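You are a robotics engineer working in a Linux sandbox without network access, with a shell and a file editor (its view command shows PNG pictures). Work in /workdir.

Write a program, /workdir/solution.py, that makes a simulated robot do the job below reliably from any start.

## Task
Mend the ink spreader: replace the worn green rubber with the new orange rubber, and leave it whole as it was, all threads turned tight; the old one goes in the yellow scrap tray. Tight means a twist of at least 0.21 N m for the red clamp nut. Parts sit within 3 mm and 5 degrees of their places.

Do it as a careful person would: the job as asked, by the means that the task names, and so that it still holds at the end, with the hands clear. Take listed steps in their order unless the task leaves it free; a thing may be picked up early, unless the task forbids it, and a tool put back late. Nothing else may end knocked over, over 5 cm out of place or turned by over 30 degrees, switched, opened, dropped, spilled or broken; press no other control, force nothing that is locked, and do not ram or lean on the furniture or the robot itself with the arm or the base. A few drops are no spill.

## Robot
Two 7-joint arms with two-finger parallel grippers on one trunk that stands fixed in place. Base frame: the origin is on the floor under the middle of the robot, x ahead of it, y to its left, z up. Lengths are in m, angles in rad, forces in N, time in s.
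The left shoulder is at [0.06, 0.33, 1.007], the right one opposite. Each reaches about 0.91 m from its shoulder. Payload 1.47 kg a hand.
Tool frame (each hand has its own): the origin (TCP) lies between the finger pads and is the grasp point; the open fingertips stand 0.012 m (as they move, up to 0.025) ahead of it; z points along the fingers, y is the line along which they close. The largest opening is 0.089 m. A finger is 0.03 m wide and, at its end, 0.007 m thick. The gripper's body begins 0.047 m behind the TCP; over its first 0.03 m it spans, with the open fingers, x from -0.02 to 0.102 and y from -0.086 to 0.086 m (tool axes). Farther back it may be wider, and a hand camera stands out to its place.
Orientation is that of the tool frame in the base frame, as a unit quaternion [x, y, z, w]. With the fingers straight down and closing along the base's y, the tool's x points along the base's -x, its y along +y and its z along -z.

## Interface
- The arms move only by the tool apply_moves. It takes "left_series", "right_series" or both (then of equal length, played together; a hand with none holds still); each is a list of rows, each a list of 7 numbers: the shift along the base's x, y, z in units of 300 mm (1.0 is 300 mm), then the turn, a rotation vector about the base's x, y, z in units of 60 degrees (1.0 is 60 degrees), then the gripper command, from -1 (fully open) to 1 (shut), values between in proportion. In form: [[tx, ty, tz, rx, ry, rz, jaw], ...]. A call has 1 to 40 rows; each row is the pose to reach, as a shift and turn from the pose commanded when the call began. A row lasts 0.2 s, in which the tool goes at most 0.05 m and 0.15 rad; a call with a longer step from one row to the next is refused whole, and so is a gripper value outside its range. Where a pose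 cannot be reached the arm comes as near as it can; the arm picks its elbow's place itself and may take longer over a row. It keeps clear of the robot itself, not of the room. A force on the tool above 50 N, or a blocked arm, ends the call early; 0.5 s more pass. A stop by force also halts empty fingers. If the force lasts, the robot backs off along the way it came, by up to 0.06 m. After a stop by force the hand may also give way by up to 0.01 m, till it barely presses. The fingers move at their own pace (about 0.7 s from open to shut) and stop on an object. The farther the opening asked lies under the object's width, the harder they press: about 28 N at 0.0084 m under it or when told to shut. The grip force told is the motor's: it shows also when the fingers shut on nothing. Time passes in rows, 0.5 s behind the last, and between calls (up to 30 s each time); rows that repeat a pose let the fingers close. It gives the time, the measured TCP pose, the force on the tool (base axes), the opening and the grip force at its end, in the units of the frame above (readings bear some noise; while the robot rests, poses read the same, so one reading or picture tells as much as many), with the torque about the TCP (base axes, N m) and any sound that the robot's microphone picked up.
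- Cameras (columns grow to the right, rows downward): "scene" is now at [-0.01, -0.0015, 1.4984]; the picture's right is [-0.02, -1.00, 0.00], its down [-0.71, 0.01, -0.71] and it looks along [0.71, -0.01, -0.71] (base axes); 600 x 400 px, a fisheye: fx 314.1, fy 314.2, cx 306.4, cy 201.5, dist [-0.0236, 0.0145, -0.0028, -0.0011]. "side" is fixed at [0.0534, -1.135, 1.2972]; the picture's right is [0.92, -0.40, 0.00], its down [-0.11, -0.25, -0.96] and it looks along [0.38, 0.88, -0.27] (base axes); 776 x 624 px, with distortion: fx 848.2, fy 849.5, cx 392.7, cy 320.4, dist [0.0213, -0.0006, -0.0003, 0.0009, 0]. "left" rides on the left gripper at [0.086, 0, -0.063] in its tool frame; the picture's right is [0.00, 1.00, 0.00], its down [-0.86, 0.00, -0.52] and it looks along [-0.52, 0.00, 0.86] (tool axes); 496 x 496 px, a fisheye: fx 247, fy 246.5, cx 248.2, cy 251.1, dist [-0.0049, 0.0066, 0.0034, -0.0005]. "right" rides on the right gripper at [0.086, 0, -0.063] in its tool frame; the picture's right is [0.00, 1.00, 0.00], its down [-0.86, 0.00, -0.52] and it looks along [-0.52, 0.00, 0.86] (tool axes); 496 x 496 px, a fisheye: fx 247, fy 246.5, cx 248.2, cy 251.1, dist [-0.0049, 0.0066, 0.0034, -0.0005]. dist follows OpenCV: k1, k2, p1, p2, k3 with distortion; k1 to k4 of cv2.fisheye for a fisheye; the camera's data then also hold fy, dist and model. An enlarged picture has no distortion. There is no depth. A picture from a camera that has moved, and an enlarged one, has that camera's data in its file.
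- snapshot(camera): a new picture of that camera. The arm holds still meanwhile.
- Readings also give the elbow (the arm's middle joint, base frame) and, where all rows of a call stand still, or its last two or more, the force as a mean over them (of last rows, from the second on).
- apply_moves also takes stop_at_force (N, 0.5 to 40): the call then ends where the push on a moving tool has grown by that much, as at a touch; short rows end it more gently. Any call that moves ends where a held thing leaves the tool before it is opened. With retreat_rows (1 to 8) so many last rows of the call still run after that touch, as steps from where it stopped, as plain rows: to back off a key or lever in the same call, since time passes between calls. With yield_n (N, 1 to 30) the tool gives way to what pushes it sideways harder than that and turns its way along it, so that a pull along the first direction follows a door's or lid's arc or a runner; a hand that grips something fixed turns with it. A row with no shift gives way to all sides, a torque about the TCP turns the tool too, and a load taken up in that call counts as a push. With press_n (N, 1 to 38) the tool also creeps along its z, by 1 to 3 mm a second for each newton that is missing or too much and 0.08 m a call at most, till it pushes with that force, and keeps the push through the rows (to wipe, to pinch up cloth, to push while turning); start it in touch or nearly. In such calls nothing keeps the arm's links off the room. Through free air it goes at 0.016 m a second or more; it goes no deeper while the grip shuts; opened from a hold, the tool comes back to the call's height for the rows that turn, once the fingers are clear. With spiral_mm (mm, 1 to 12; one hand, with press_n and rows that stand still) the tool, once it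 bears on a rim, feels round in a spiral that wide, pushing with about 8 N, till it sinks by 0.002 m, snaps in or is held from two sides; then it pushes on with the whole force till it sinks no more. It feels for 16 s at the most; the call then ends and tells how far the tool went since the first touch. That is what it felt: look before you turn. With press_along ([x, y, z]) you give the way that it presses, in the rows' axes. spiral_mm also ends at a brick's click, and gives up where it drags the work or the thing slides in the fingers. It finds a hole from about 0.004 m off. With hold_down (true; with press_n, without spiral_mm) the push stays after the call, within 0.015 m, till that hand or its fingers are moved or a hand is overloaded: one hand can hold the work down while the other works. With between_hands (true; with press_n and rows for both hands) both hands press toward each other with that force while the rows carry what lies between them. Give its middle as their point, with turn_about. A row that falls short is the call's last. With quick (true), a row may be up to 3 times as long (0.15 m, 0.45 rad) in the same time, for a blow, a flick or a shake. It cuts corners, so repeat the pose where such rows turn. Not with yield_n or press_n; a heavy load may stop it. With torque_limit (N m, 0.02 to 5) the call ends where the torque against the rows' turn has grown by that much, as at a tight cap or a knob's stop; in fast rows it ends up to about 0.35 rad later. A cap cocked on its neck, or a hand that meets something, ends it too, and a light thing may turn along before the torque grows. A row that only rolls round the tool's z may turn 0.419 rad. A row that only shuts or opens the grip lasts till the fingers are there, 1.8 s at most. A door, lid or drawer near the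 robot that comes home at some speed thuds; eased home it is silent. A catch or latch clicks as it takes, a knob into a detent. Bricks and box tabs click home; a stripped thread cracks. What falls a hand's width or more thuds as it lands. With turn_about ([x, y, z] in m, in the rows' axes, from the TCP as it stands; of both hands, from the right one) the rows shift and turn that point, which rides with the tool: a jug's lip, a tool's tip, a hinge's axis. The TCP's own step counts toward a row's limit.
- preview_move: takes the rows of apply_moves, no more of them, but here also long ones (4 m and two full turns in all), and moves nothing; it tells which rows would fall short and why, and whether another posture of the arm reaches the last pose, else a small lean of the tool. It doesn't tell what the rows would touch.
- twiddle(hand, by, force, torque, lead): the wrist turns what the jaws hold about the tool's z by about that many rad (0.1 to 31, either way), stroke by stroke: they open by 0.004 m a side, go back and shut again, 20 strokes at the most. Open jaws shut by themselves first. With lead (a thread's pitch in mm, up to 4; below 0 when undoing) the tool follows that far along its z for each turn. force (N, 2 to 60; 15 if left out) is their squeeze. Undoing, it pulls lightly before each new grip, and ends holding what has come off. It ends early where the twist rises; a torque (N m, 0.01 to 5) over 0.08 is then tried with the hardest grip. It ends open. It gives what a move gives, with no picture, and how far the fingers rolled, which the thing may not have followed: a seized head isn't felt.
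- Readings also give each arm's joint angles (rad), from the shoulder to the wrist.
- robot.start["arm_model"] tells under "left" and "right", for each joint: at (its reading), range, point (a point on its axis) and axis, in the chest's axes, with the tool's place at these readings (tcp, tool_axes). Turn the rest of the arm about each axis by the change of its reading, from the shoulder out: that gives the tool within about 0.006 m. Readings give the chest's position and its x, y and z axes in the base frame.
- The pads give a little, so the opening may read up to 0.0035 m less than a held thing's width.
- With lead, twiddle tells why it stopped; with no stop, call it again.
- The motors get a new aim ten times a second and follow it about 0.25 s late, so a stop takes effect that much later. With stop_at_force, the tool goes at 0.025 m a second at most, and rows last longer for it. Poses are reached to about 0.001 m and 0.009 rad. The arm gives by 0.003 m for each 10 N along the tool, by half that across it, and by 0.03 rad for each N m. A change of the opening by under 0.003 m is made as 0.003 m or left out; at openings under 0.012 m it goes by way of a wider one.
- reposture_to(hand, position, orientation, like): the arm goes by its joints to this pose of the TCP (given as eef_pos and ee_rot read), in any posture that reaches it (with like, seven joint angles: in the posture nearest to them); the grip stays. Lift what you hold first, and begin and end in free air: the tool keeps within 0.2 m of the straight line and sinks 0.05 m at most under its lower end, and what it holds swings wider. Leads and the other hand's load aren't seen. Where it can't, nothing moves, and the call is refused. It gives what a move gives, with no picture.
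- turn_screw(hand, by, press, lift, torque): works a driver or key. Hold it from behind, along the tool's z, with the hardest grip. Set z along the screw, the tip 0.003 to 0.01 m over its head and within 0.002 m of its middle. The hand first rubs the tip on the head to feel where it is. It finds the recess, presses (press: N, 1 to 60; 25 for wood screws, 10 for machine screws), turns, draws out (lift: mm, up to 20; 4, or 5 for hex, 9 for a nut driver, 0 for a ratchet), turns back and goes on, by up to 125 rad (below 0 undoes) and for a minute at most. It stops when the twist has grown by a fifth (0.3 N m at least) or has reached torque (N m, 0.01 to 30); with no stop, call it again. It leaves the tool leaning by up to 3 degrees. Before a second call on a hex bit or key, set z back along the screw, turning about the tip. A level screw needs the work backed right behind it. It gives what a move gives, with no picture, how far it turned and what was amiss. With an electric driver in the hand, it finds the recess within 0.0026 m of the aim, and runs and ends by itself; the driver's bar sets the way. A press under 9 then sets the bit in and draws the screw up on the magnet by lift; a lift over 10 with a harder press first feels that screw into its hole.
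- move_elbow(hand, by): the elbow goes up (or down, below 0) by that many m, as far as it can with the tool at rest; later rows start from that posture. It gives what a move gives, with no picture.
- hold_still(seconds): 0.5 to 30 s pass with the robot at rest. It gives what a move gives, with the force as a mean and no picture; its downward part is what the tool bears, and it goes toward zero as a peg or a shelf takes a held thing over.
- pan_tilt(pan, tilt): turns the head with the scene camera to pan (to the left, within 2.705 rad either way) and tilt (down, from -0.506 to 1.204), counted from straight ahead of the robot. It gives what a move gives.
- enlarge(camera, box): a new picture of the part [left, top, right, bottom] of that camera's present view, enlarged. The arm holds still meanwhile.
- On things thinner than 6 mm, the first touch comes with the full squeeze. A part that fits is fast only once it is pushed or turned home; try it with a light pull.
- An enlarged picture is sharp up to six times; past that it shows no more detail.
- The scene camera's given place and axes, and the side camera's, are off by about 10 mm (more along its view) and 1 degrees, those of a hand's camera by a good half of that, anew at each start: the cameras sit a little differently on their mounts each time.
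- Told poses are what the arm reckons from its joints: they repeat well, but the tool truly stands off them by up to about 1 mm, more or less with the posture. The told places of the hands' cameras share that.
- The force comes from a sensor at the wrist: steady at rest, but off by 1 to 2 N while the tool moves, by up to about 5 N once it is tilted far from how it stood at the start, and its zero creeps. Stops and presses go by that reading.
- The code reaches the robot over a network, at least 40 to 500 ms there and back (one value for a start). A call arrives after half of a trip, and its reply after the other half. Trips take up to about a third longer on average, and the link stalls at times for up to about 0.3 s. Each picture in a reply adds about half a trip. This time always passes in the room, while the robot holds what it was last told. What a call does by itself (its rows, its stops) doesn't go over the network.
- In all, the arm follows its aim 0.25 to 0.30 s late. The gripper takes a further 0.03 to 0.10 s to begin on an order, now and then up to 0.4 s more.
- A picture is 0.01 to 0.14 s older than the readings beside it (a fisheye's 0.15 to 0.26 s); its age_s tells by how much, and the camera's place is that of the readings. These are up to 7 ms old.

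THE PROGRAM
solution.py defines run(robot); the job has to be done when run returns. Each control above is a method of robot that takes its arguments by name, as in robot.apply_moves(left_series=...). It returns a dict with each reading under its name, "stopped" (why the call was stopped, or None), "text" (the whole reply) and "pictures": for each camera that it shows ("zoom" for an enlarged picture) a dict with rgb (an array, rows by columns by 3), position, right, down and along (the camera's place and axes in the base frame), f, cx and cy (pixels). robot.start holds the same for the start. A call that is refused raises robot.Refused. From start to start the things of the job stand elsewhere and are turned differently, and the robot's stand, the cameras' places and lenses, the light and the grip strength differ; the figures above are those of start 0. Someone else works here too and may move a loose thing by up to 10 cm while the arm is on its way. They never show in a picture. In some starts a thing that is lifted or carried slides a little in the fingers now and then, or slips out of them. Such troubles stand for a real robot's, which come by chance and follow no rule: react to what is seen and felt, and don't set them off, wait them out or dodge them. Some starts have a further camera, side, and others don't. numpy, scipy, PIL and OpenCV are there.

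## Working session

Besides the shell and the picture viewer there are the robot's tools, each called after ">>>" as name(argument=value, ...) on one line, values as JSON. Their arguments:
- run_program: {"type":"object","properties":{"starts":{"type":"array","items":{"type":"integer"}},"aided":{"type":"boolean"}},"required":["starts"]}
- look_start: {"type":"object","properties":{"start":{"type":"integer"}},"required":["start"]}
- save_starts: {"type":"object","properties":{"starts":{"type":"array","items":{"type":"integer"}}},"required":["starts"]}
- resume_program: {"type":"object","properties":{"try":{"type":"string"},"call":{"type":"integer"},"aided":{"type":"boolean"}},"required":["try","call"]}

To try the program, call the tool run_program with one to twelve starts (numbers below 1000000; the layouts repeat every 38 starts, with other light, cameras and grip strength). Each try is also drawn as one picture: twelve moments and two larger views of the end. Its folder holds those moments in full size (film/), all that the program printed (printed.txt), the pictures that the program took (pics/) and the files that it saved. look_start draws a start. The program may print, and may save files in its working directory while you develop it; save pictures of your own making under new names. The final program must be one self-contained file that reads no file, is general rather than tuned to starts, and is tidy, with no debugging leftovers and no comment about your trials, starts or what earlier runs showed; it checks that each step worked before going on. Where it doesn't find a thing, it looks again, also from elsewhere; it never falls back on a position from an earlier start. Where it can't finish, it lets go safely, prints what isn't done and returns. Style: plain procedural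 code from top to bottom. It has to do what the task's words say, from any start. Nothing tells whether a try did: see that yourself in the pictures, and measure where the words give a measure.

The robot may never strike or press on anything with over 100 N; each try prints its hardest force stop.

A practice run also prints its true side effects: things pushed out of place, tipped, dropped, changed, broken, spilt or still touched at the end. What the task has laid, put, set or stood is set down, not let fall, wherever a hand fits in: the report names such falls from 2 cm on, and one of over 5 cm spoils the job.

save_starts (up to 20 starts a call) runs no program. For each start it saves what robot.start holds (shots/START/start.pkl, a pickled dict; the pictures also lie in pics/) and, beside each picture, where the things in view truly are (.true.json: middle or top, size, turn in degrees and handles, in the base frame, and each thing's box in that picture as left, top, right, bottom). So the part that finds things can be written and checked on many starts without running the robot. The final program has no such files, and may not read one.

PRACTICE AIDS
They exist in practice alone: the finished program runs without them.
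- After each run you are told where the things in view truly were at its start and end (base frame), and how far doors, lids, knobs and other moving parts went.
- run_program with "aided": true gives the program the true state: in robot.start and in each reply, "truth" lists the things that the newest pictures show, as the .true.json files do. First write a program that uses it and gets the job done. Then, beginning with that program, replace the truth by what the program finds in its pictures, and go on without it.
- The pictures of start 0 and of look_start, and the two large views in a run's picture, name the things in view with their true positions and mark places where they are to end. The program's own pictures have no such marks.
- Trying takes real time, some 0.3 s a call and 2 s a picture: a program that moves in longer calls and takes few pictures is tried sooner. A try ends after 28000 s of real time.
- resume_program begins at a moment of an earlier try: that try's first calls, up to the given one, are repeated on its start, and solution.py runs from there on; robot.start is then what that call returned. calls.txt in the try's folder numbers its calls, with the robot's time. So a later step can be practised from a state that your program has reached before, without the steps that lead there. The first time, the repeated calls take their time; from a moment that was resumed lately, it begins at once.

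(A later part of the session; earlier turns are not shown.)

```bash
cd /workdir; ls; wc -l src/*; cat build.py; cat src/a_base.py
```

```text
S.py
__pycache__
build.py
build.sh
cal007.pkl
cal_test.py
e1.py
e2.py
e3.py
e4.py
layouts.pkl
layouts.txt
lg.sh
lv.py
mkstate.py
mont.py
pics
runs
shots
solution.py
src
src_old1
start0
sv.py
t1.py
t10.py
t11.py
t12.py
t13.py
t14.py
t15.py
t16.py
t17.py
t18.py
t2.py
t3.py
t4.py
t5.py
t6.py
t7.py
t8.py
t9.py
undefined.py
vis.py
viz
xlib.py
  386 src/a_base.py
  144 src/a_edges.py
  205 src/b_prep.py
  269 src/c_strips.py
  247 src/d_nuts.py
   56 src/dev_head.py
   67 src/e_main.py
    9 src/state.py
   82 src/x1.py
   37 src/x2.py
   16 src/x3.py
   33 src/x4.py
   23 src/x5.py
 1574 total
#!/usr/bin/env python3
"""build.py dev [run stateNo [extra.py]] | final"""
import sys,re,base64,subprocess
parts=[open(f'/workdir/src/{f}.py').read() for f in 'a_base a_edges b_prep c_strips d_nuts e_main'.split()]
if sys.argv[1]=='final':
    s=''.join(parts)
    s=''.join(l for l in s.splitlines(True) if not l.lstrip().startswith('note('))
else:
    s=parts[0]+open('/workdir/src/dev_head.py').read()+''.join(parts[1:])
    if len(sys.argv)>2:
        blob=base64.b64encode(open(f'/workdir/runs/{sys.argv[2]}/state{int(sys.argv[3]):02d}.pkl','rb').read()).decode()
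        s=s.replace("    if not attempt(find_spreader, right, job):","    start_at = restore(left, right, job)\n    if False:")
        s=s.replace("        note('STEP'","        if done < start_at: continue\n        if done == start_at and 'extra' in globals() and extra(left, right, job): return\n        note('STEP'")
        s+=f'''
def restore(left, right, job):
    import base64
    k, l, r, j = _pickle.loads(base64.b64decode({blob!r}))
    left.update(l); right.update(r); job.update(j)
    job['top'] = ({{x['name']: x for x in (PLATE, BAR, OLD, NEW)}}[job['top'][0]['name']], job['top'][1])
    return k
'''
        if len(sys.argv)>4: s+=open(sys.argv[4]).read()
    s+='\n\nrun = _wrap_run(run)\n'
open('/workdir/solution.py','w').write(s)
subprocess.run('cd /workdir; python3 -m py_compile solution.py && python3 undefined.py solution.py; wc -l solution.py',shell=True)
"""Mend the ink spreader: swap the worn green rubber for the new orange one.

A flat part's pose is [x, y, yaw]: the point midway between its two holes (or studs) and
the bearing of its back, which for the holder is the side of the handle. A strip (the bar or
a rubber) has a lie: its pose, the height of its upper face and its slope towards its left end.
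Each hand works at its own end of the spreader. The record "job" holds where things were last seen.
"""
import cv2
import numpy as np
from scipy.optimize import least_squares
from scipy.spatial.transform import Rotation

# The spreader's build (m). Each hand corrects these heights by one touch.
BENCH = 0.85
RUBBER_THICK, BAR_THICK, NUT_THICK = 0.009, 0.008, 0.013
PLATE_TOP = BENCH + 0.008
RUBBER_TOP = PLATE_TOP + RUBBER_THICK
BAR_TOP = RUBBER_TOP + BAR_THICK
NUT_TOP = BAR_TOP + NUT_THICK
STUD_TOP = BENCH + 0.037
HANDLE_TOP = BENCH + 0.022
STOCK_TOP = BENCH + 0.025
TRAY_FLOOR, TRAY_RIM = BENCH + 0.004, BENCH + 0.025
STUD = 0.072                # a stud's distance from the middle
HALF_LENGTH = 0.110
HOLE_RADIUS, STUD_RADIUS, CHAMFER = 0.0045, 0.004, 0.0009
NUT_WIDTH = 0.031
LEAD = 0.00125 / (2 * np.pi)    # thread advance per rad
THREAD = 0.0076                 # a nut's way from the start of the thread to its seat

# The flat parts: how far their edges lie to the back of the line through their holes.
PLATE = {'name': 'the holder', 'colour': 'steel', 'front': -0.015, 'back': 0.015, 'thick': 0.008}
BAR = {'name': 'the clamp bar', 'colour': 'steel', 'front': -0.013, 'back': 0.013, 'thick': BAR_THICK}
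OLD = {'name': 'the worn rubber', 'colour': 'green', 'front': -0.033, 'back': 0.015, 'thick': RUBBER_THICK}
NEW = dict(OLD, name='the new rubber', colour='orange')

# The robot.
FULL_OPEN = 0.0888
CAMERA_PLACE = np.array([0.086, 0.0, -0.063])
CAMERA_AXES = np.array([[0.0, 1.0, 0.0], [-0.85604, 0.0, -0.51691], [-0.51691, 0.0, 0.85604]])
UP = np.array([0.0, 0.0, 1.0])

# The way of working.
GRIP = 0.068                    # a strip is gripped this far from its middle
NUT_GRIP = 0.003                # the fingertips stay this far above a nut's underside
CARRY = STUD_TOP + 0.008        # the underside of what is carried just clears the studs
PARK_LEFT, PARK_BACK = 0.085, 0.06      # the nuts wait beside the handle, the bar on it
STROKE = 5.5                    # rad that one hand turns at a time
INNER, OUTER = np.radians([190, 272])   # between these yaws a hand is clear of the other at OUTER
TIGHT, TIGHT_ENOUGH = 0.33, 0.26        # N m, both with a margin over the 0.21 asked for


class Failed(Exception):
    """A step could not be done."""


# ---------------------------------------------------------------- geometry

def spot(pose, left=0.0, back=0.0, z=0.0):
    """The point that lies so far to the left and to the back of a pose, at height z."""
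    c, s = np.cos(pose[2]), np.sin(pose[2])
    x, y = pose[0] + back * c - left * s, pose[1] + back * s + left * c
    return np.stack(np.broadcast_arrays(x, y, z), -1)


def pose_between(right, left):
    """The pose of a part from the places of its right and left hole."""
    return np.array([(right[0] + left[0]) / 2, (right[1] + left[1]) / 2,
                     np.arctan2(right[0] - left[0], left[1] - right[1])])


def wrap(angle):
    return (angle + np.pi) % (2 * np.pi) - np.pi


def gap(a, b):
    """Level distance between two points or poses."""
    return float(np.hypot(a[0] - b[0], a[1] - b[1]))


def at_height(point, z):
    return np.asarray(point, float)[..., :3] * [1, 1, 0] + UP * z


# ---------------------------------------------------------------- arms

def orientation(yaw, pitch=0.0):
    """Fingers down, turned by yaw; pitch raises the camera's side."""
    return Rotation.from_euler('ZY', [yaw, np.pi + pitch])


def new_hand(robot, name):
    """A hand's record: what it was last told, its last reading, its calibration and its load.

    "undone" is how far above its seat the hand's nut is, or None while it is off the thread.
    """
    hand = {'robot': robot, 'name': name, 'side': 1 if name == 'left' else -1,
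            'reply': robot.start, 'width': FULL_OPEN, 'yaw': 0.0, 'pitch': 0.0,
            'load': None, 'mount': np.zeros(7), 'shifts': [], 'rise': 0.0, 'unloaded': 0.0,
            'nut': 'the %s nut' % name, 'undone': 0.0}
    hand['shoulder'] = np.array([0.06, 0.33 * hand['side'], 1.007])
    if reading(hand, 'joint angles')[6] > 0:    # the wrist is wound the other way round
        hand['yaw'] = hand['side'] * 2 * np.pi
    take_present_pose(hand)
    return hand


def reading(hand, what):
    return np.array(hand['reply'][hand['name'] + '_' + what], float)


def take_present_pose(hand):
    """Go on from where the hand is, after a call that did not end where it was sent."""
    hand['pos'] = reading(hand, 'eef_pos')
    hand['rot'] = Rotation.from_quat(reading(hand, 'ee_rot'))
    x_axis = hand['rot'].as_matrix()[:, 0]
    hand['yaw'] += wrap(np.arctan2(-x_axis[1], -x_axis[0]) - hand['yaw'])


def row(shift, turn, width):
    return [float(v) for v in (*(np.asarray(shift) / 0.3), *(np.asarray(turn) / (np.pi / 3)),
                               1 - 2 * width / FULL_OPEN)]


def play(hand, rows, **options):
    """Run rows, and make sure that what the hand carries is still in it."""
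    hand['reply'] = hand['robot'].apply_moves(**{hand['name'] + '_series': rows}, **options)
    if hand['load'] and not holds(hand, hand['load']['width']):
        raise Failed('%s slipped from the fingers' % hand['load']['name'])
    return hand['reply']['stopped']


def move(hand, pos=None, yaw=None, pitch=None, width=None, step=0.045, guard=None, pause=0):
    """Go straight to a pose. With guard (N) it ends at a touch. Returns whether it got there."""
    pos = hand['pos'] if pos is None else np.asarray(pos, float)
    yaw = hand['yaw'] if yaw is None else yaw
    pitch = hand['pitch'] if pitch is None else pitch
    if abs(yaw - hand['yaw']) > 3.0 and not move(hand, (pos + hand['pos']) / 2, (yaw + hand['yaw']) / 2,
                                                 pitch, width, step, guard):
        return False
    hand['width'] = hand['width'] if width is None else width
    shift = pos - hand['pos']
    turn = (orientation(yaw, pitch) * hand['rot'].inv()).as_rotvec()
    options = {'stop_at_force': guard} if guard else {}
    if not guard and hand['width'] > 0 and np.linalg.norm(turn) > 0.5:
        options['quick'] = True
    turn_step = 0.3 if 'quick' in options else 0.14
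    count = int(np.ceil(max(np.linalg.norm(shift) / step, np.linalg.norm(turn) / turn_step, 1)))
    count = min(count, 40 - pause)
    rows = [row(shift * k / count, turn * k / count, hand['width']) for k in range(1, count + 1)]
    stopped = play(hand, rows + rows[-1:] * pause, **options)
    start = hand['pos']
    hand.update(pos=pos, yaw=yaw, pitch=pitch, rot=orientation(yaw, pitch))
    now = reading(hand, 'eef_pos')
    if stopped and guard and np.linalg.norm(turn) < 0.02 and shift.any():
        hand['pos'] = start + shift * ((now - start) @ shift) / (shift @ shift)
    elif stopped or np.linalg.norm(now - pos) > 0.008:
        take_present_pose(hand)
        return False
    return not stopped


def lift_to(hand, z, **options):
    return move(hand, at_height(hand['pos'], z), **options)


def set_jaws(hand, width):
    """Open to a width, or shut hard with 0. Returns the opening that results."""
    move(hand, width=width)
    return float(reading(hand, 'width'))


def holds(hand, width):
    return abs(reading(hand, 'width') - width) < 0.005 and reading(hand, 'grasp_force') > 5


def settle(hand, pos, yaw, pitch=0.0):
    """Go to a pose and take out what the arm falls short of it."""
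    move(hand, pos, yaw, pitch, pause=2)
    for _ in range(4):
        short = at_height(pos - reading(hand, 'eef_pos'), 0)
        turn = (orientation(yaw, pitch) * Rotation.from_quat(reading(hand, 'ee_rot')).inv()).as_rotvec()[2]
        if np.linalg.norm(short) < 0.0006 and abs(turn) < 0.005:
            break
        move(hand, hand['pos'] + np.clip(short, -0.001, 0.001) * 0.7,
             hand['yaw'] + np.clip(turn, -0.01, 0.01) * 0.7, pause=1)


def rest(hand):
    """Hold still. Returns the upward force on the tool and the torque about it."""
    hand['reply'] = hand['robot'].hold_still(seconds=0.5)
    return float(reading(hand, 'wrist_force')[2]), reading(hand, 'torque')


def facing(hand, pose):
    """The hand's yaw for working at its end of a part: jaws across it, camera over its middle."""
    middle = hand['side'] * np.radians(165)
    return middle + wrap(pose[2] + hand['side'] * np.pi / 2 - middle)


def tool_height(hand, tips, width):
    """The TCP height that puts the fingertips at a height; they reach out as they close."""
    ahead = np.interp(width, [0.0, 0.02, 0.03, 0.04, 0.05, 0.06, 0.07, 0.089],
                      [0.0248, 0.0258, 0.0254, 0.0246, 0.0232, 0.0216, 0.0194, 0.012])
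    return tips + ahead + hand['rise']


def reach_limit(z):
    """How far from its shoulder, measured level, an upright tool can work at height z."""
    return 0.076 + np.sqrt(0.642 ** 2 - (z + 0.247 - 1.007) ** 2)


def in_reach(hand, pos):
    """The nearest point to pos at the same height that the upright tool reaches."""
    share = min(1.0, reach_limit(pos[2]) / gap(pos, hand['shoulder']))
    return at_height(hand['shoulder'] + (np.asarray(pos) - hand['shoulder']) * share, pos[2])


def travel(hand, pos, yaw, width=None, height=BENCH + 0.095):
    """Go over the things on the bench to a pose above them, and come to rest there."""
    pos = in_reach(hand, pos)
    if gap(pos, hand['pos']) > 0.004 and hand['pos'][2] < min(height, pos[2]) - 0.002:
        move(hand, in_reach(hand, at_height(hand['pos'], min(height, pos[2]))))
    if not move(hand, pos, yaw, 0.0, width, pause=2):
        raise Failed('the %s hand cannot get to its place' % hand['name'])


def stand_by(hand):
    """Rise and wait on the hand's own side, out of the other's way."""
    place = np.array([0.44, 0.37 * hand['side'], BENCH + 0.18])
    if np.linalg.norm(hand['pos'] - place) > 0.01:
        travel(hand, place, hand['side'] * np.pi)


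# ---------------------------------------------------------------- cameras

def mounted(told, mount):
    """A camera with its mount's shift, turn and focal error taken out."""
    return dict(told, place=told['place'] + mount[:3] @ told['axes'],
                axes=Rotation.from_rotvec(mount[3:6]).as_matrix() @ told['axes'],
                f=told['f'] * (1 + mount[6]), fy=told['fy'] * (1 + mount[6]))


def look(hand, box=None):
    """A picture of the resting hand's camera, placed in the frame of that arm's readings."""
    if box is None:
        picture = hand['robot'].snapshot(camera=hand['name'])['pictures'][hand['name']]
    else:
        picture = hand['robot'].enlarge(camera=hand['name'], box=box)['pictures']['zoom']
    axes = np.array([picture['right'], picture['down'], picture['along']])
    tool_axes = axes.T @ CAMERA_AXES
    tool_place = np.array(picture['position']) - tool_axes @ CAMERA_PLACE
    hand['shifts'].append(tool_place - reading(hand, 'eef_pos'))
    shift = np.median(hand['shifts'][-9:], axis=0)
    fisheye = picture.get('model') == 'fisheye'
    corner = 0.5 if fisheye else 0.0    # the fisheye's centre is counted from the first pixel's corner
    told = {'rgb': np.asarray(picture['rgb'], np.float32), 'place': picture['position'] - shift,
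            'axes': axes, 'f': picture['f'], 'fy': picture.get('fy', picture['f']),
            'cx': picture['cx'] - corner, 'cy': picture['cy'] - corner,
            'dist': picture['dist'] if fisheye else None,
            'tool_place': tool_place - shift, 'tool_axes': tool_axes}
    return dict(mounted(told, hand['mount']), told=told)


def project(view, points):
    """The pixels at which points are seen."""
    ray = (np.asarray(points) - view['place']) @ view['axes'].T
    if view['dist'] is None:
        scale = 1 / np.maximum(ray[..., 2], 1e-6)
    else:
        radius = np.hypot(ray[..., 0], ray[..., 1]) + 1e-12
        angle = np.arctan2(radius, ray[..., 2])
        scale = angle * np.polyval([*view['dist'][::-1], 1], angle ** 2) / radius
    return np.stack([view['cx'] + view['f'] * scale * ray[..., 0],
                     view['cy'] + view['fy'] * scale * ray[..., 1]], -1)


def colours(view, points):
    """The colours seen at a two-dimensional array of points; black outside the picture."""
    pixels = project(view, points).astype(np.float32)
    return cv2.remap(view['rgb'], pixels[..., 0], pixels[..., 1], cv2.INTER_LINEAR)


def plane_grid(centre, z, half, cell):
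    """A level square of points: rows run along x, columns along y."""
    steps = np.arange(-round(half / cell), round(half / cell) + 1) * cell
    return spot([centre[0], centre[1], 0.0], steps[None, :], steps[:, None], z)


def ramp(value, low, high):
    return np.clip((value - low) / (high - low), 0, 1)


def colour_match(rgb, colour):
    """How well each pixel has a part's colour, from 0 to 1."""
    r, g, b = rgb[..., 0], rgb[..., 1], rgb[..., 2]
    if colour == 'red':
        return ramp((r - g - np.maximum(g - b, (b - g) / 2)) / (r + 25), 0.08, 0.2)
    if colour == 'green':
        return ramp((g - np.maximum(r, b)) / (g + 25), 0.02, 0.1)
    if colour == 'steel':
        return ramp(np.ptp(rgb, axis=-1) / (g + 25), 0.4, 0.25) * ramp(g, 25, 50)
    warmth = (r - b) / (r + 25)
    yellowness = (g - b) / np.maximum(r - b, 1)
    if colour == 'orange':
        return ramp(warmth, 0.25, 0.4) * ramp(yellowness, 0.1, 0.25) * ramp(r, 70, 110)
    if colour == 'yellow':
        return ramp(warmth, 0.18, 0.3) * ramp(yellowness, 0.52, 0.66)
    return ramp(warmth, 0.04, 0.14) * ramp(warmth, 0.6, 0.5) * ramp(yellowness, 0.1, 0.3) * ramp(r, 50, 80)


def find_patch(view, colour, size, z, centre, half, turn=np.pi / 2):
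    """The best rectangle (length, width) of a colour at a height: (pose of its middle, score)."""
    cell = 0.002
    grid = plane_grid(centre, z, half, cell)
    match = colour_match(colours(view, grid), colour).astype(np.float32)
    kernel_grid = plane_grid([0, 0], 0, np.hypot(*size) / 2 + 0.02, cell)
    best, best_score = None, -1.0
    for yaw in np.arange(-turn, turn, np.radians(2.5)):
        back = kernel_grid[..., 0] * np.cos(yaw) + kernel_grid[..., 1] * np.sin(yaw)
        left = kernel_grid[..., 1] * np.cos(yaw) - kernel_grid[..., 0] * np.sin(yaw)
        outside = np.maximum(abs(left) - size[0] / 2, abs(back) - size[1] / 2)
        inner, border = outside < 0, (outside >= 0) & (outside < 0.016)
        kernel = (inner / inner.sum() - border / border.sum()).astype(np.float32)
        score = cv2.filter2D(match, -1, kernel, borderType=cv2.BORDER_CONSTANT)
        peak = np.unravel_index(score.argmax(), score.shape)
        if score[peak] > best_score:
            best, best_score = np.array([*grid[peak][:2], yaw]), float(score[peak])
    return best, best_score


def nut_hole(view, point):
    """The middle of the hole in a nut's upper face, from a point near it; None if not seen."""
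    point = np.array(point, float)
    for _ in range(3):
        grid = plane_grid(point, point[2], 0.011, 0.00025)
        radius = np.linalg.norm(grid - point, axis=-1)
        rgb = colours(view, grid)
        red = rgb[..., 0] - (rgb[..., 1] + rgb[..., 2]) / 2
        face = np.median(red[(radius > 0.0065) & (radius < 0.010)])
        hole = np.percentile(red[radius < 0.0045], 50)
        weight = ramp((face - red) / max(face - hole, 8), 0.25, 0.75) * (radius < 0.0075)
        if weight.sum() < 100:
            return None
        point = (grid * weight[..., None]).sum((0, 1)) / weight.sum()
    diameter = 2 * np.sqrt(weight.sum() / np.pi) * 0.00025
    return point if 0.0068 < diameter < 0.011 else None


def find_nuts(view, z, centre, half):
    """The middles of the red nuts whose upper faces lie at about that height, best first."""
    grid = plane_grid(centre, z, half + 0.02, 0.001)
    rgb = colours(view, grid)
    match = colour_match(rgb, 'red')
    brightest = cv2.dilate(rgb[..., 0] * match, np.ones((21, 21), np.uint8))
    match = match * ramp(rgb[..., 0] / (brightest + 1), 0.35, 0.55)
    radius = np.linalg.norm(plane_grid([0, 0], 0, 0.022, 0.001), axis=-1)
    face, hole, around = (radius > 0.006) & (radius < 0.0145), radius < 0.003, (radius > 0.018) & (radius < 0.022)
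    kernel = face / face.sum() - 0.4 * hole / hole.sum() - 0.5 * around / around.sum()
    score = cv2.filter2D(match, -1, kernel.astype(np.float32), borderType=cv2.BORDER_CONSTANT)
    nuts = []
    while score.max() > 0.48:
        peak = grid[np.unravel_index(score.argmax(), score.shape)]
        score[np.linalg.norm(grid - peak, axis=-1) < 0.025] = 0
        middle, quality = nut_hole(view, peak), 1.0
        if middle is None:
            middle, quality = nut_face(view, peak, 0.005)
        if quality > 0.45:
            nuts.append(middle)
    return nuts


def find_whole_spreader(view, centre, half):
    """The pose of the assembled spreader from its two nuts and the handle behind them."""
    nuts = sorted(find_nuts(view, NUT_TOP, centre, half), key=lambda nut: nut[1])
    best, best_share = None, 0.3
    for i, right in enumerate(nuts):
        for left in nuts[i + 1:]:
            if abs(gap(right, left) - 2 * STUD) < 0.016:
                pose = pose_between(right, left)
                handle = plane_grid(spot(pose, 0, 0.052), HANDLE_TOP, 0.02, 0.002)
                share = colour_match(colours(view, handle), 'wood').mean()
                if share > best_share:
                    best, best_share = pose, share
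    return best
```

```bash
cd /workdir; cat src/a_edges.py; cat src/b_prep.py
```

```text
# ---------------------------------------------------------------- outlines

def edge_map(view, grid, blur, faint):
    """The colour edges on a level grid, as complex numbers: strength (0 to 1) and twice the normal's angle."""
    shade = cv2.GaussianBlur(np.log(colours(view, grid) + 25), (0, 0), blur)
    slope = np.gradient(shade, axis=0) + 1j * np.gradient(shade, axis=1)
    return (slope ** 2).sum(-1) / ((abs(slope) ** 2).sum(-1) + faint ** 2)


def mean_over(image, offsets, cell, weights=1.0):
    """For each cell of a grid, the weighted mean of the image at the given offsets (m) from it."""
    steps = np.round(offsets[:, :2] / cell).astype(int)
    half = abs(steps).max()
    kernel = np.zeros((2 * half + 1, 2 * half + 1), np.float32)
    np.add.at(kernel, (steps[:, 0] + half, steps[:, 1] + half), weights / len(steps))
    return cv2.filter2D(image.astype(np.float32), -1, kernel, borderType=cv2.BORDER_CONSTANT)


def outline_score(edges, offsets, normals, cell):
    """For each cell of an edge map, how well an outline placed there runs along edges."""
    return (mean_over(edges.real, offsets, cell, np.cos(2 * normals))
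            + mean_over(edges.imag, offsets, cell, np.sin(2 * normals)))


def strip_outline(strip):
    """Points round a strip's upper face and its holes: left, back, the normal's angle from the back, side."""
    lengthwise = np.linspace(-0.106, 0.106, 72)
    across = np.linspace(strip['front'] + 0.003, strip['back'] - 0.003, 36)
    circle = np.linspace(0, 2 * np.pi, 24, endpoint=False)
    sides = [(lengthwise, strip['front'], np.pi), (lengthwise, strip['back'], 0.0),
             (HALF_LENGTH, across, np.pi / 2), (-HALF_LENGTH, across, -np.pi / 2)]
    sides += [(end * STUD - HOLE_RADIUS * np.sin(circle), -HOLE_RADIUS * np.cos(circle), circle) for end in (1, -1)]
    return np.concatenate([np.stack(np.broadcast_arrays(*side, k)) for k, side in enumerate(sides)], axis=1)


def on_strip(lie, left=0.0, back=0.0):
    """A point of a strip's upper face."""
    return spot(lie, left, back, lie[3] + lie[4] * np.asarray(left))


def in_picture(view, points):
    pixels = project(view, points)
    size = np.array(view['rgb'].shape[1::-1])
    return ((pixels > 3) & (pixels < size - 4)).all(-1) & (colours(view, points[None])[0].max(-1) > 8)


def fit_strip(view, strip, lie, leeway):
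    """Pull a strip's outline onto the edges seen; leeway (m) is how far its height may be off.

    Returns the better lie, and for each edge and hole the share found (nan if out of view).
    """
    left, back, normal, side = strip_outline(strip)
    start = np.r_[lie, 0.0]
    guess = start.copy()
    for reach in (0.005, 0.0035, 0.0025, 0.0015, 0.0015):
        points = on_strip(guess, left, back)
        normals = spot([0, 0, guess[2]], np.sin(normal), np.cos(normal))
        offsets = np.linspace(-reach, reach, 41)
        shade = np.sqrt(colours(view, points[:, None] + normals[:, None] * offsets[:, None]))
        slope = np.linalg.norm(np.gradient(shade, offsets, axis=1), axis=-1)
        slope = cv2.GaussianBlur(slope, (0, 0), 0.006 / reach, sigmaY=0.01)
        strong = np.maximum(slope.max(1, keepdims=True) * FIRST, 120)
        crest = (slope[:, 1:-1] >= np.maximum(slope[:, :-2], slope[:, 2:])) & (slope[:, 1:-1] > strong)
        peak = crest.argmax(1) + 1      # the first strong edge on the way out from the face
        seen = in_picture(view, points)
        found = seen & crest.any(1)
        edge = project(view, points + normals * offsets[peak][:, None])
        tangent = project(view, points + np.cross(normals, UP) * 0.001) - project(view, points)
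        outward = tangent[:, ::-1] * [1, -1] / np.linalg.norm(tangent, axis=1, keepdims=True)

        def misfit(guess):
            """The last unknown is how many pixels a bright part spreads in the picture."""
            pixels = project(view, on_strip(guess, left, back))
            errors = (((pixels - edge) * outward).sum(1) + guess[5]) * found
            return np.r_[errors, (guess - start)[3:] / [leeway, leeway * 10, 0.3]]

        fit = least_squares(misfit, guess, x_scale=[0.001] * 5 + [1], loss='soft_l1', f_scale=0.3)
        guess = fit.x
    good = found & (abs(fit.fun[:-3]) < 1.0)
    return guess[:5], np.array([good[side == k].mean() if seen[side == k].mean() > 0.4 else np.nan for k in range(6)])


def find_strip(view, strip, z, centre, half, yaws, handle=False):
    """Search a square for a strip with its upper face at about that height: (rough lie, score).

    With handle, only a strip counts that lies on the holder.
    """
    cell = 0.0015
    grid = plane_grid(centre, z, half + 0.125, cell)
    edges = edge_map(view, grid, 1.0, 0.04)
    face = colour_match(colours(view, grid), strip['colour']) - 0.5 * abs(edges)
    wood = colour_match(colours(view, at_height(grid, HANDLE_TOP)), 'wood')
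    left, back, normal, _ = strip_outline(strip)
    inner = np.mgrid[-0.106:0.106:54j, strip['front'] + 0.004:strip['back'] - 0.004:5j].reshape(2, -1)
    grip_left, grip_back = np.mgrid[-0.07:0.07:47j, 0.022:0.042:7j].reshape(2, -1)
    beyond = abs(grid - at_height(centre, z)).max(-1) > half
    best, best_score = None, -1.0
    for yaw in yaws:
        turned = [0, 0, yaw]
        scores = [outline_score(edges, spot(turned, left, back), normal + yaw, cell),
                  mean_over(face, spot(turned, *inner), cell)]
        if handle:
            scores.append(mean_over(wood, spot(turned, grip_left, grip_back), cell,
                                    np.where(abs(grip_left) < 0.046, 1.5, -1.5)))
        score = np.mean(scores, axis=0) - beyond
        peak = np.unravel_index(score.argmax(), score.shape)
        if score[peak] > best_score:
            best, best_score = np.array([*grid[peak][:2], yaw, z, 0.0]), float(score[peak])
    return best, best_score


def stud_tip(view, guess, reach):
    """The middle of a stud's tip, from its flat end, its chamfer and its flanks: (point, score)."""
    cell = 0.0001
    guess = at_height(guess, STUD_TOP)
    away = np.arctan2(*(guess - view['place'])[1::-1])
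    circle = np.linspace(-np.pi, np.pi, 72, endpoint=False)
    depths = np.linspace(CHAMFER, 0.009, 12)
    parts = [(circle, STUD_RADIUS - CHAMFER, 0.0), (circle[abs(abs(circle) - np.pi / 2) < 0.5], STUD_RADIUS, CHAMFER),
             (np.pi / 2, STUD_RADIUS, depths), (-np.pi / 2, STUD_RADIUS, depths)]
    angle, radius, depth = np.concatenate([np.stack(np.broadcast_arrays(*part)) for part in parts], axis=1)
    rays = spot([*guess[:2], away], radius * np.sin(angle), radius * np.cos(angle), STUD_TOP - depth) - view['place']
    offsets = view['place'] + rays * (STUD_TOP - view['place'][2]) / rays[:, 2:] - guess
    grid = plane_grid(guess, STUD_TOP, reach + 0.016, cell)
    score = outline_score(edge_map(view, grid, 1.5, 0.03), offsets, angle + away, cell)
    score[np.linalg.norm(grid - guess, axis=-1) > reach] = -1
    peak = np.unravel_index(score.argmax(), score.shape)
    return grid[peak], float(score[peak])


def nut_face(view, guess, reach):
    """The middle of a nut's upper face, from its rim and its hole: (point, score)."""
    cell = 0.0001
    circle = np.linspace(0, 2 * np.pi, 72, endpoint=False)
    grid = plane_grid(guess, guess[2], reach + 0.018, cell)
    score = 0
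    for radius, blur in ((0.00435, 2), (0.0157, 3)):
        ring = spot([0, 0, 0], radius * np.sin(circle), radius * np.cos(circle))
        score = score + outline_score(edge_map(view, grid, blur, 0.02), ring, circle, cell) / 2
    score[np.linalg.norm(grid - guess, axis=-1) > reach] = -1
    peak = np.unravel_index(score.argmax(), score.shape)
    return grid[peak], float(score[peak])


# ---------------------------------------------------------------- taking hold and letting go

def take_hold(hand, point, yaw, width, what):
    """Come down round a thing of that width and shut the fingers, their tips ending at a point."""
    low = tool_height(hand, point[2], width)
    travel(hand, at_height(point, low + 0.03), yaw, width + 0.014)
    if gap(hand['pos'], point) > 0.003:
        raise Failed('%s is out of reach' % what)
    hand['unloaded'] = rest(hand)[0]
    for _ in range(2):
        if hand['pos'][2] > low + 0.002:
            lift_to(hand, low, step=0.005, guard=4)
    if hand['pos'][2] > low + 0.002:
        raise Failed('something is in the way of the fingers at %s' % what)
    set_jaws(hand, 0.0)
    if not holds(hand, width):
        raise Failed('%s was not gripped' % what)


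def take_as_load(hand, name, width):
    hand['load'] = {'name': name, 'width': width, 'home': hand['pos'], 'yaw': hand['yaw']}


def pull(hand):
    """How hard what the hand holds pulls it down."""
    return hand['unloaded'] - rest(hand)[0]


def lower_to_touch(hand, expected):
    """Lower the load until it rests on something. Returns how far above the expected TCP height."""
    for _ in range(4):
        start = hand['pos'][2]
        lift_to(hand, tool_height(hand, BENCH - 0.002, hand['load']['width']), step=0.003, guard=3.5)
        if abs(hand['pos'][2] - expected) < 0.002 or hand['pos'][2] > start - 0.002:
            break
    note('touch', hand['pos'][2] - expected)
    return hand['pos'][2] - expected


def release(hand):
    """Open the fingers a little and rise."""
    hand['load'] = None
    set_jaws(hand, min(float(reading(hand, 'width')) + 0.016, FULL_OPEN))
    move(hand, in_reach(hand, at_height(hand['pos'], max(hand['pos'][2], BENCH + 0.09))))


def let_go(hand, job):
    """After a trouble: put back what the hand still carries, or note where it was lost, and rise."""
    take_present_pose(hand)
    load = hand['load']
    try:
        if load and holds(hand, load['width']):
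            if gap(hand['pos'], load['home']) > 0.002:
                lift_to(hand, max(hand['pos'][2], tool_height(hand, CARRY + 0.003, load['width'])), step=0.004)
                move(hand, at_height(load['home'], hand['pos'][2]), load['yaw'], step=0.03, pause=2)
            lower_to_touch(hand, load['home'][2])
    except Failed:
        take_present_pose(hand)
    if load:
        job[load['name']][:2] += (hand['pos'] - load['home'])[:2]
    if hand['pos'][2] < BENCH + 0.088 or load:
        release(hand)


# ---------------------------------------------------------------- getting ready

def survey(hand, find, what):
    """Look over the hand's side of the bench from one place after another until find sees its thing."""
    side = hand['side']
    for x, y, z, yaw in ((0.54, 0.18, 0.25, 0.15), (0.60, 0.10, 0.22, 0.5), (0.46, 0.28, 0.30, 0.15),
                         (0.62, 0.26, 0.22, 1.2), (0.52, 0.02, 0.28, 0.6), (0.56, 0.20, 0.25, 3.1)):
        travel(hand, np.array([x, y * side, BENCH + z]), yaw * side, FULL_OPEN)
        found = find(look(hand))
        if found is not None:
            return found
    raise Failed('%s is not to be seen' % what)


def see_spreader(view):
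    return find_whole_spreader(view, [0.58, 0.0], 0.32)


def see_tray(view):
    pose, score = find_patch(view, 'yellow', (0.28, 0.13), TRAY_RIM - 0.005, [0.58, -0.28], 0.36)
    note('tray', pose, score)
    return pose if score > 0.42 else None


def see_stock(view):
    lie, score = find_strip(view, NEW, STOCK_TOP, [0.58, 0.28, 0.0], 0.22, np.radians(np.arange(-90, 90, 2.5)))
    note('stock', lie, score)
    return lie if score > 0.4 else None


def see_holder(view, top, centre, half):
    """The holder's pose, from its handle and the strip that lies uppermost on it; None if not seen."""
    strip, z = top
    rough, score = find_strip(view, strip, z, centre, half, np.radians(np.arange(-90, 90, 2.0)), handle=True)
    lie, shares = fit_strip(view, strip, rough, 0.0002)
    note('holder', rough[:3], score, lie[:3], shares)
    if score < 0.55:
        return None
    return lie[:3] if np.nansum(shares[:4]) > 2.1 else rough[:3]


def locate_holder(hand, job):
    """Send the other hand aside, hover over the holder and measure its pose afresh.

    While something lies across it and hides it, the pose last measured stands.
    """
    stand_by(hand['other'])
    for _ in range(4):
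        guess = job['holder']
        travel(hand, spot(guess, hand['side'] * 0.04, 0, BENCH + 0.125), facing(hand, guess), 0.065)
        seen = see_holder(look(hand), job['top'], guess, 0.13)
        if seen is None:
            try:
                job['holder'] = survey(hand, lambda view: see_holder(view, job['top'], guess, 0.2), 'the holder')
            except Failed:
                break
        else:
            job['holder'] = seen
            if gap(seen, guess) < 0.015 and abs(seen[2] - guess[2]) < 0.15:
                break
    return job['holder']


def find_spreader(hand, job):
    stand_by(hand['other'])
    job['holder'] = survey(hand, see_spreader, 'the spreader')


def calibrate(hand, job):
    """Work out how the hand's camera sits from views of the two nuts."""
    stand_by(hand['other'])
    side, spreader, sightings = hand['side'], job['holder'], []
    for yaw, z in ((3.0, 0.15), (1.0, 0.15), (1.3, 0.085), (3.0, 0.085), (4.7, 0.085), (4.9, 0.15)):
        travel(hand, spot(spreader, 0.05 * side, -0.005, BENCH + z), yaw * side, FULL_OPEN)
        view = look(hand)
        for nut in find_nuts(view, NUT_TOP, spreader, 0.12):
            for end in (-1, 1):
                if gap(nut, spot(spreader, end * STUD)) < 0.035:
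                    sightings.append((view['told'], end, project(view, nut)))

    def misfit(guess):
        errors = [guess[:7] / ([0.02] * 3 + [0.035] * 3 + [0.01])]
        for told, end, pixel in sightings:
            view, nut = mounted(told, guess[:7]), spot(guess[7:], end * STUD, 0, NUT_TOP)
            errors.append((project(view, nut) - pixel) / view['f'] * np.linalg.norm(nut - view['place']) * 1000)
        return np.concatenate(errors)

    fit = least_squares(misfit, np.r_[np.zeros(7), spreader], x_scale=0.001, loss='soft_l1', f_scale=0.3)
    note('calib', len(sightings), fit.x * 1000, np.abs(fit.fun[7:]).max(initial=0), np.std(fit.fun[7:]))
    if len(sightings) < 7 or np.percentile(abs(fit.fun[7:]), 85) > 0.7:
        find_spreader(hand, job)
        raise Failed('the views of the %s camera do not agree' % hand['name'])
    hand['mount'], job['holder'] = fit.x[:7], fit.x[7:]


def feel_height(hand, job):
    """Touch the clamp bar with the shut fingers, to know this arm's height error."""
    holder = locate_holder(hand, job)
    travel(hand, spot(holder, hand['side'] * 0.032, 0, BAR_TOP + 0.045), facing(hand, holder), 0.0)
    expected = tool_height(hand, BAR_TOP, 0.0)
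    touched = not lift_to(hand, expected - 0.006, step=0.003, guard=2.5)
    rise = reading(hand, 'eef_pos')[2] - expected
    note('rise', rise)
    if not touched or abs(rise) > 0.004:
        raise Failed('the clamp bar is not felt at its height')
    hand['rise'] += rise
    lift_to(hand, BENCH + 0.095)


def nearer_hand(hands, pose):
    return min(hands, key=lambda hand: gap(spot(pose, hand['side'] * 0.06), hand['shoulder']))


def overreach(hands, pose):
    """How far beyond the hands' easy reach the work lies with the holder at a pose."""
    return max(gap(spot(pose, hand['side'] * GRIP, PARK_BACK), hand['shoulder']) for hand in hands) - 0.68


def slide_spreader(hand, job, goal):
    """Take the assembled spreader by its end and slide it over the bench to a pose."""
    holder = locate_holder(hand, job)
    grip = (hand['side'] * 0.099, (OLD['front'] + OLD['back']) / 2)
    take_hold(hand, spot(holder, *grip, BENCH + 0.004), facing(hand, holder), OLD['back'] - OLD['front'], 'the spreader')
    if move(hand, spot(goal, *grip, hand['pos'][2]), facing(hand, goal), step=0.005, guard=12):
        job['holder'] = goal
    release(hand)
    if gap(locate_holder(hand, job), goal) > 0.01:
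        raise Failed('the spreader did not slide to its place')


def draw_near(hand, job):
    """Slide the spreader towards the robot if one of the hands could not work at it where it lies."""
    hands, goal = (hand, hand['other']), locate_holder(hand, job).copy()
    if overreach(hands, goal) > 0 or abs(goal[2]) > 0.75:
        job.setdefault('home', goal.copy())
        goal[2] = np.clip(goal[2], -0.35, 0.35)
        while overreach(hands, goal) > -0.012 and goal[0] > 0.45:
            goal[0] -= 0.005
        slide_spreader(hand, job, goal)
```

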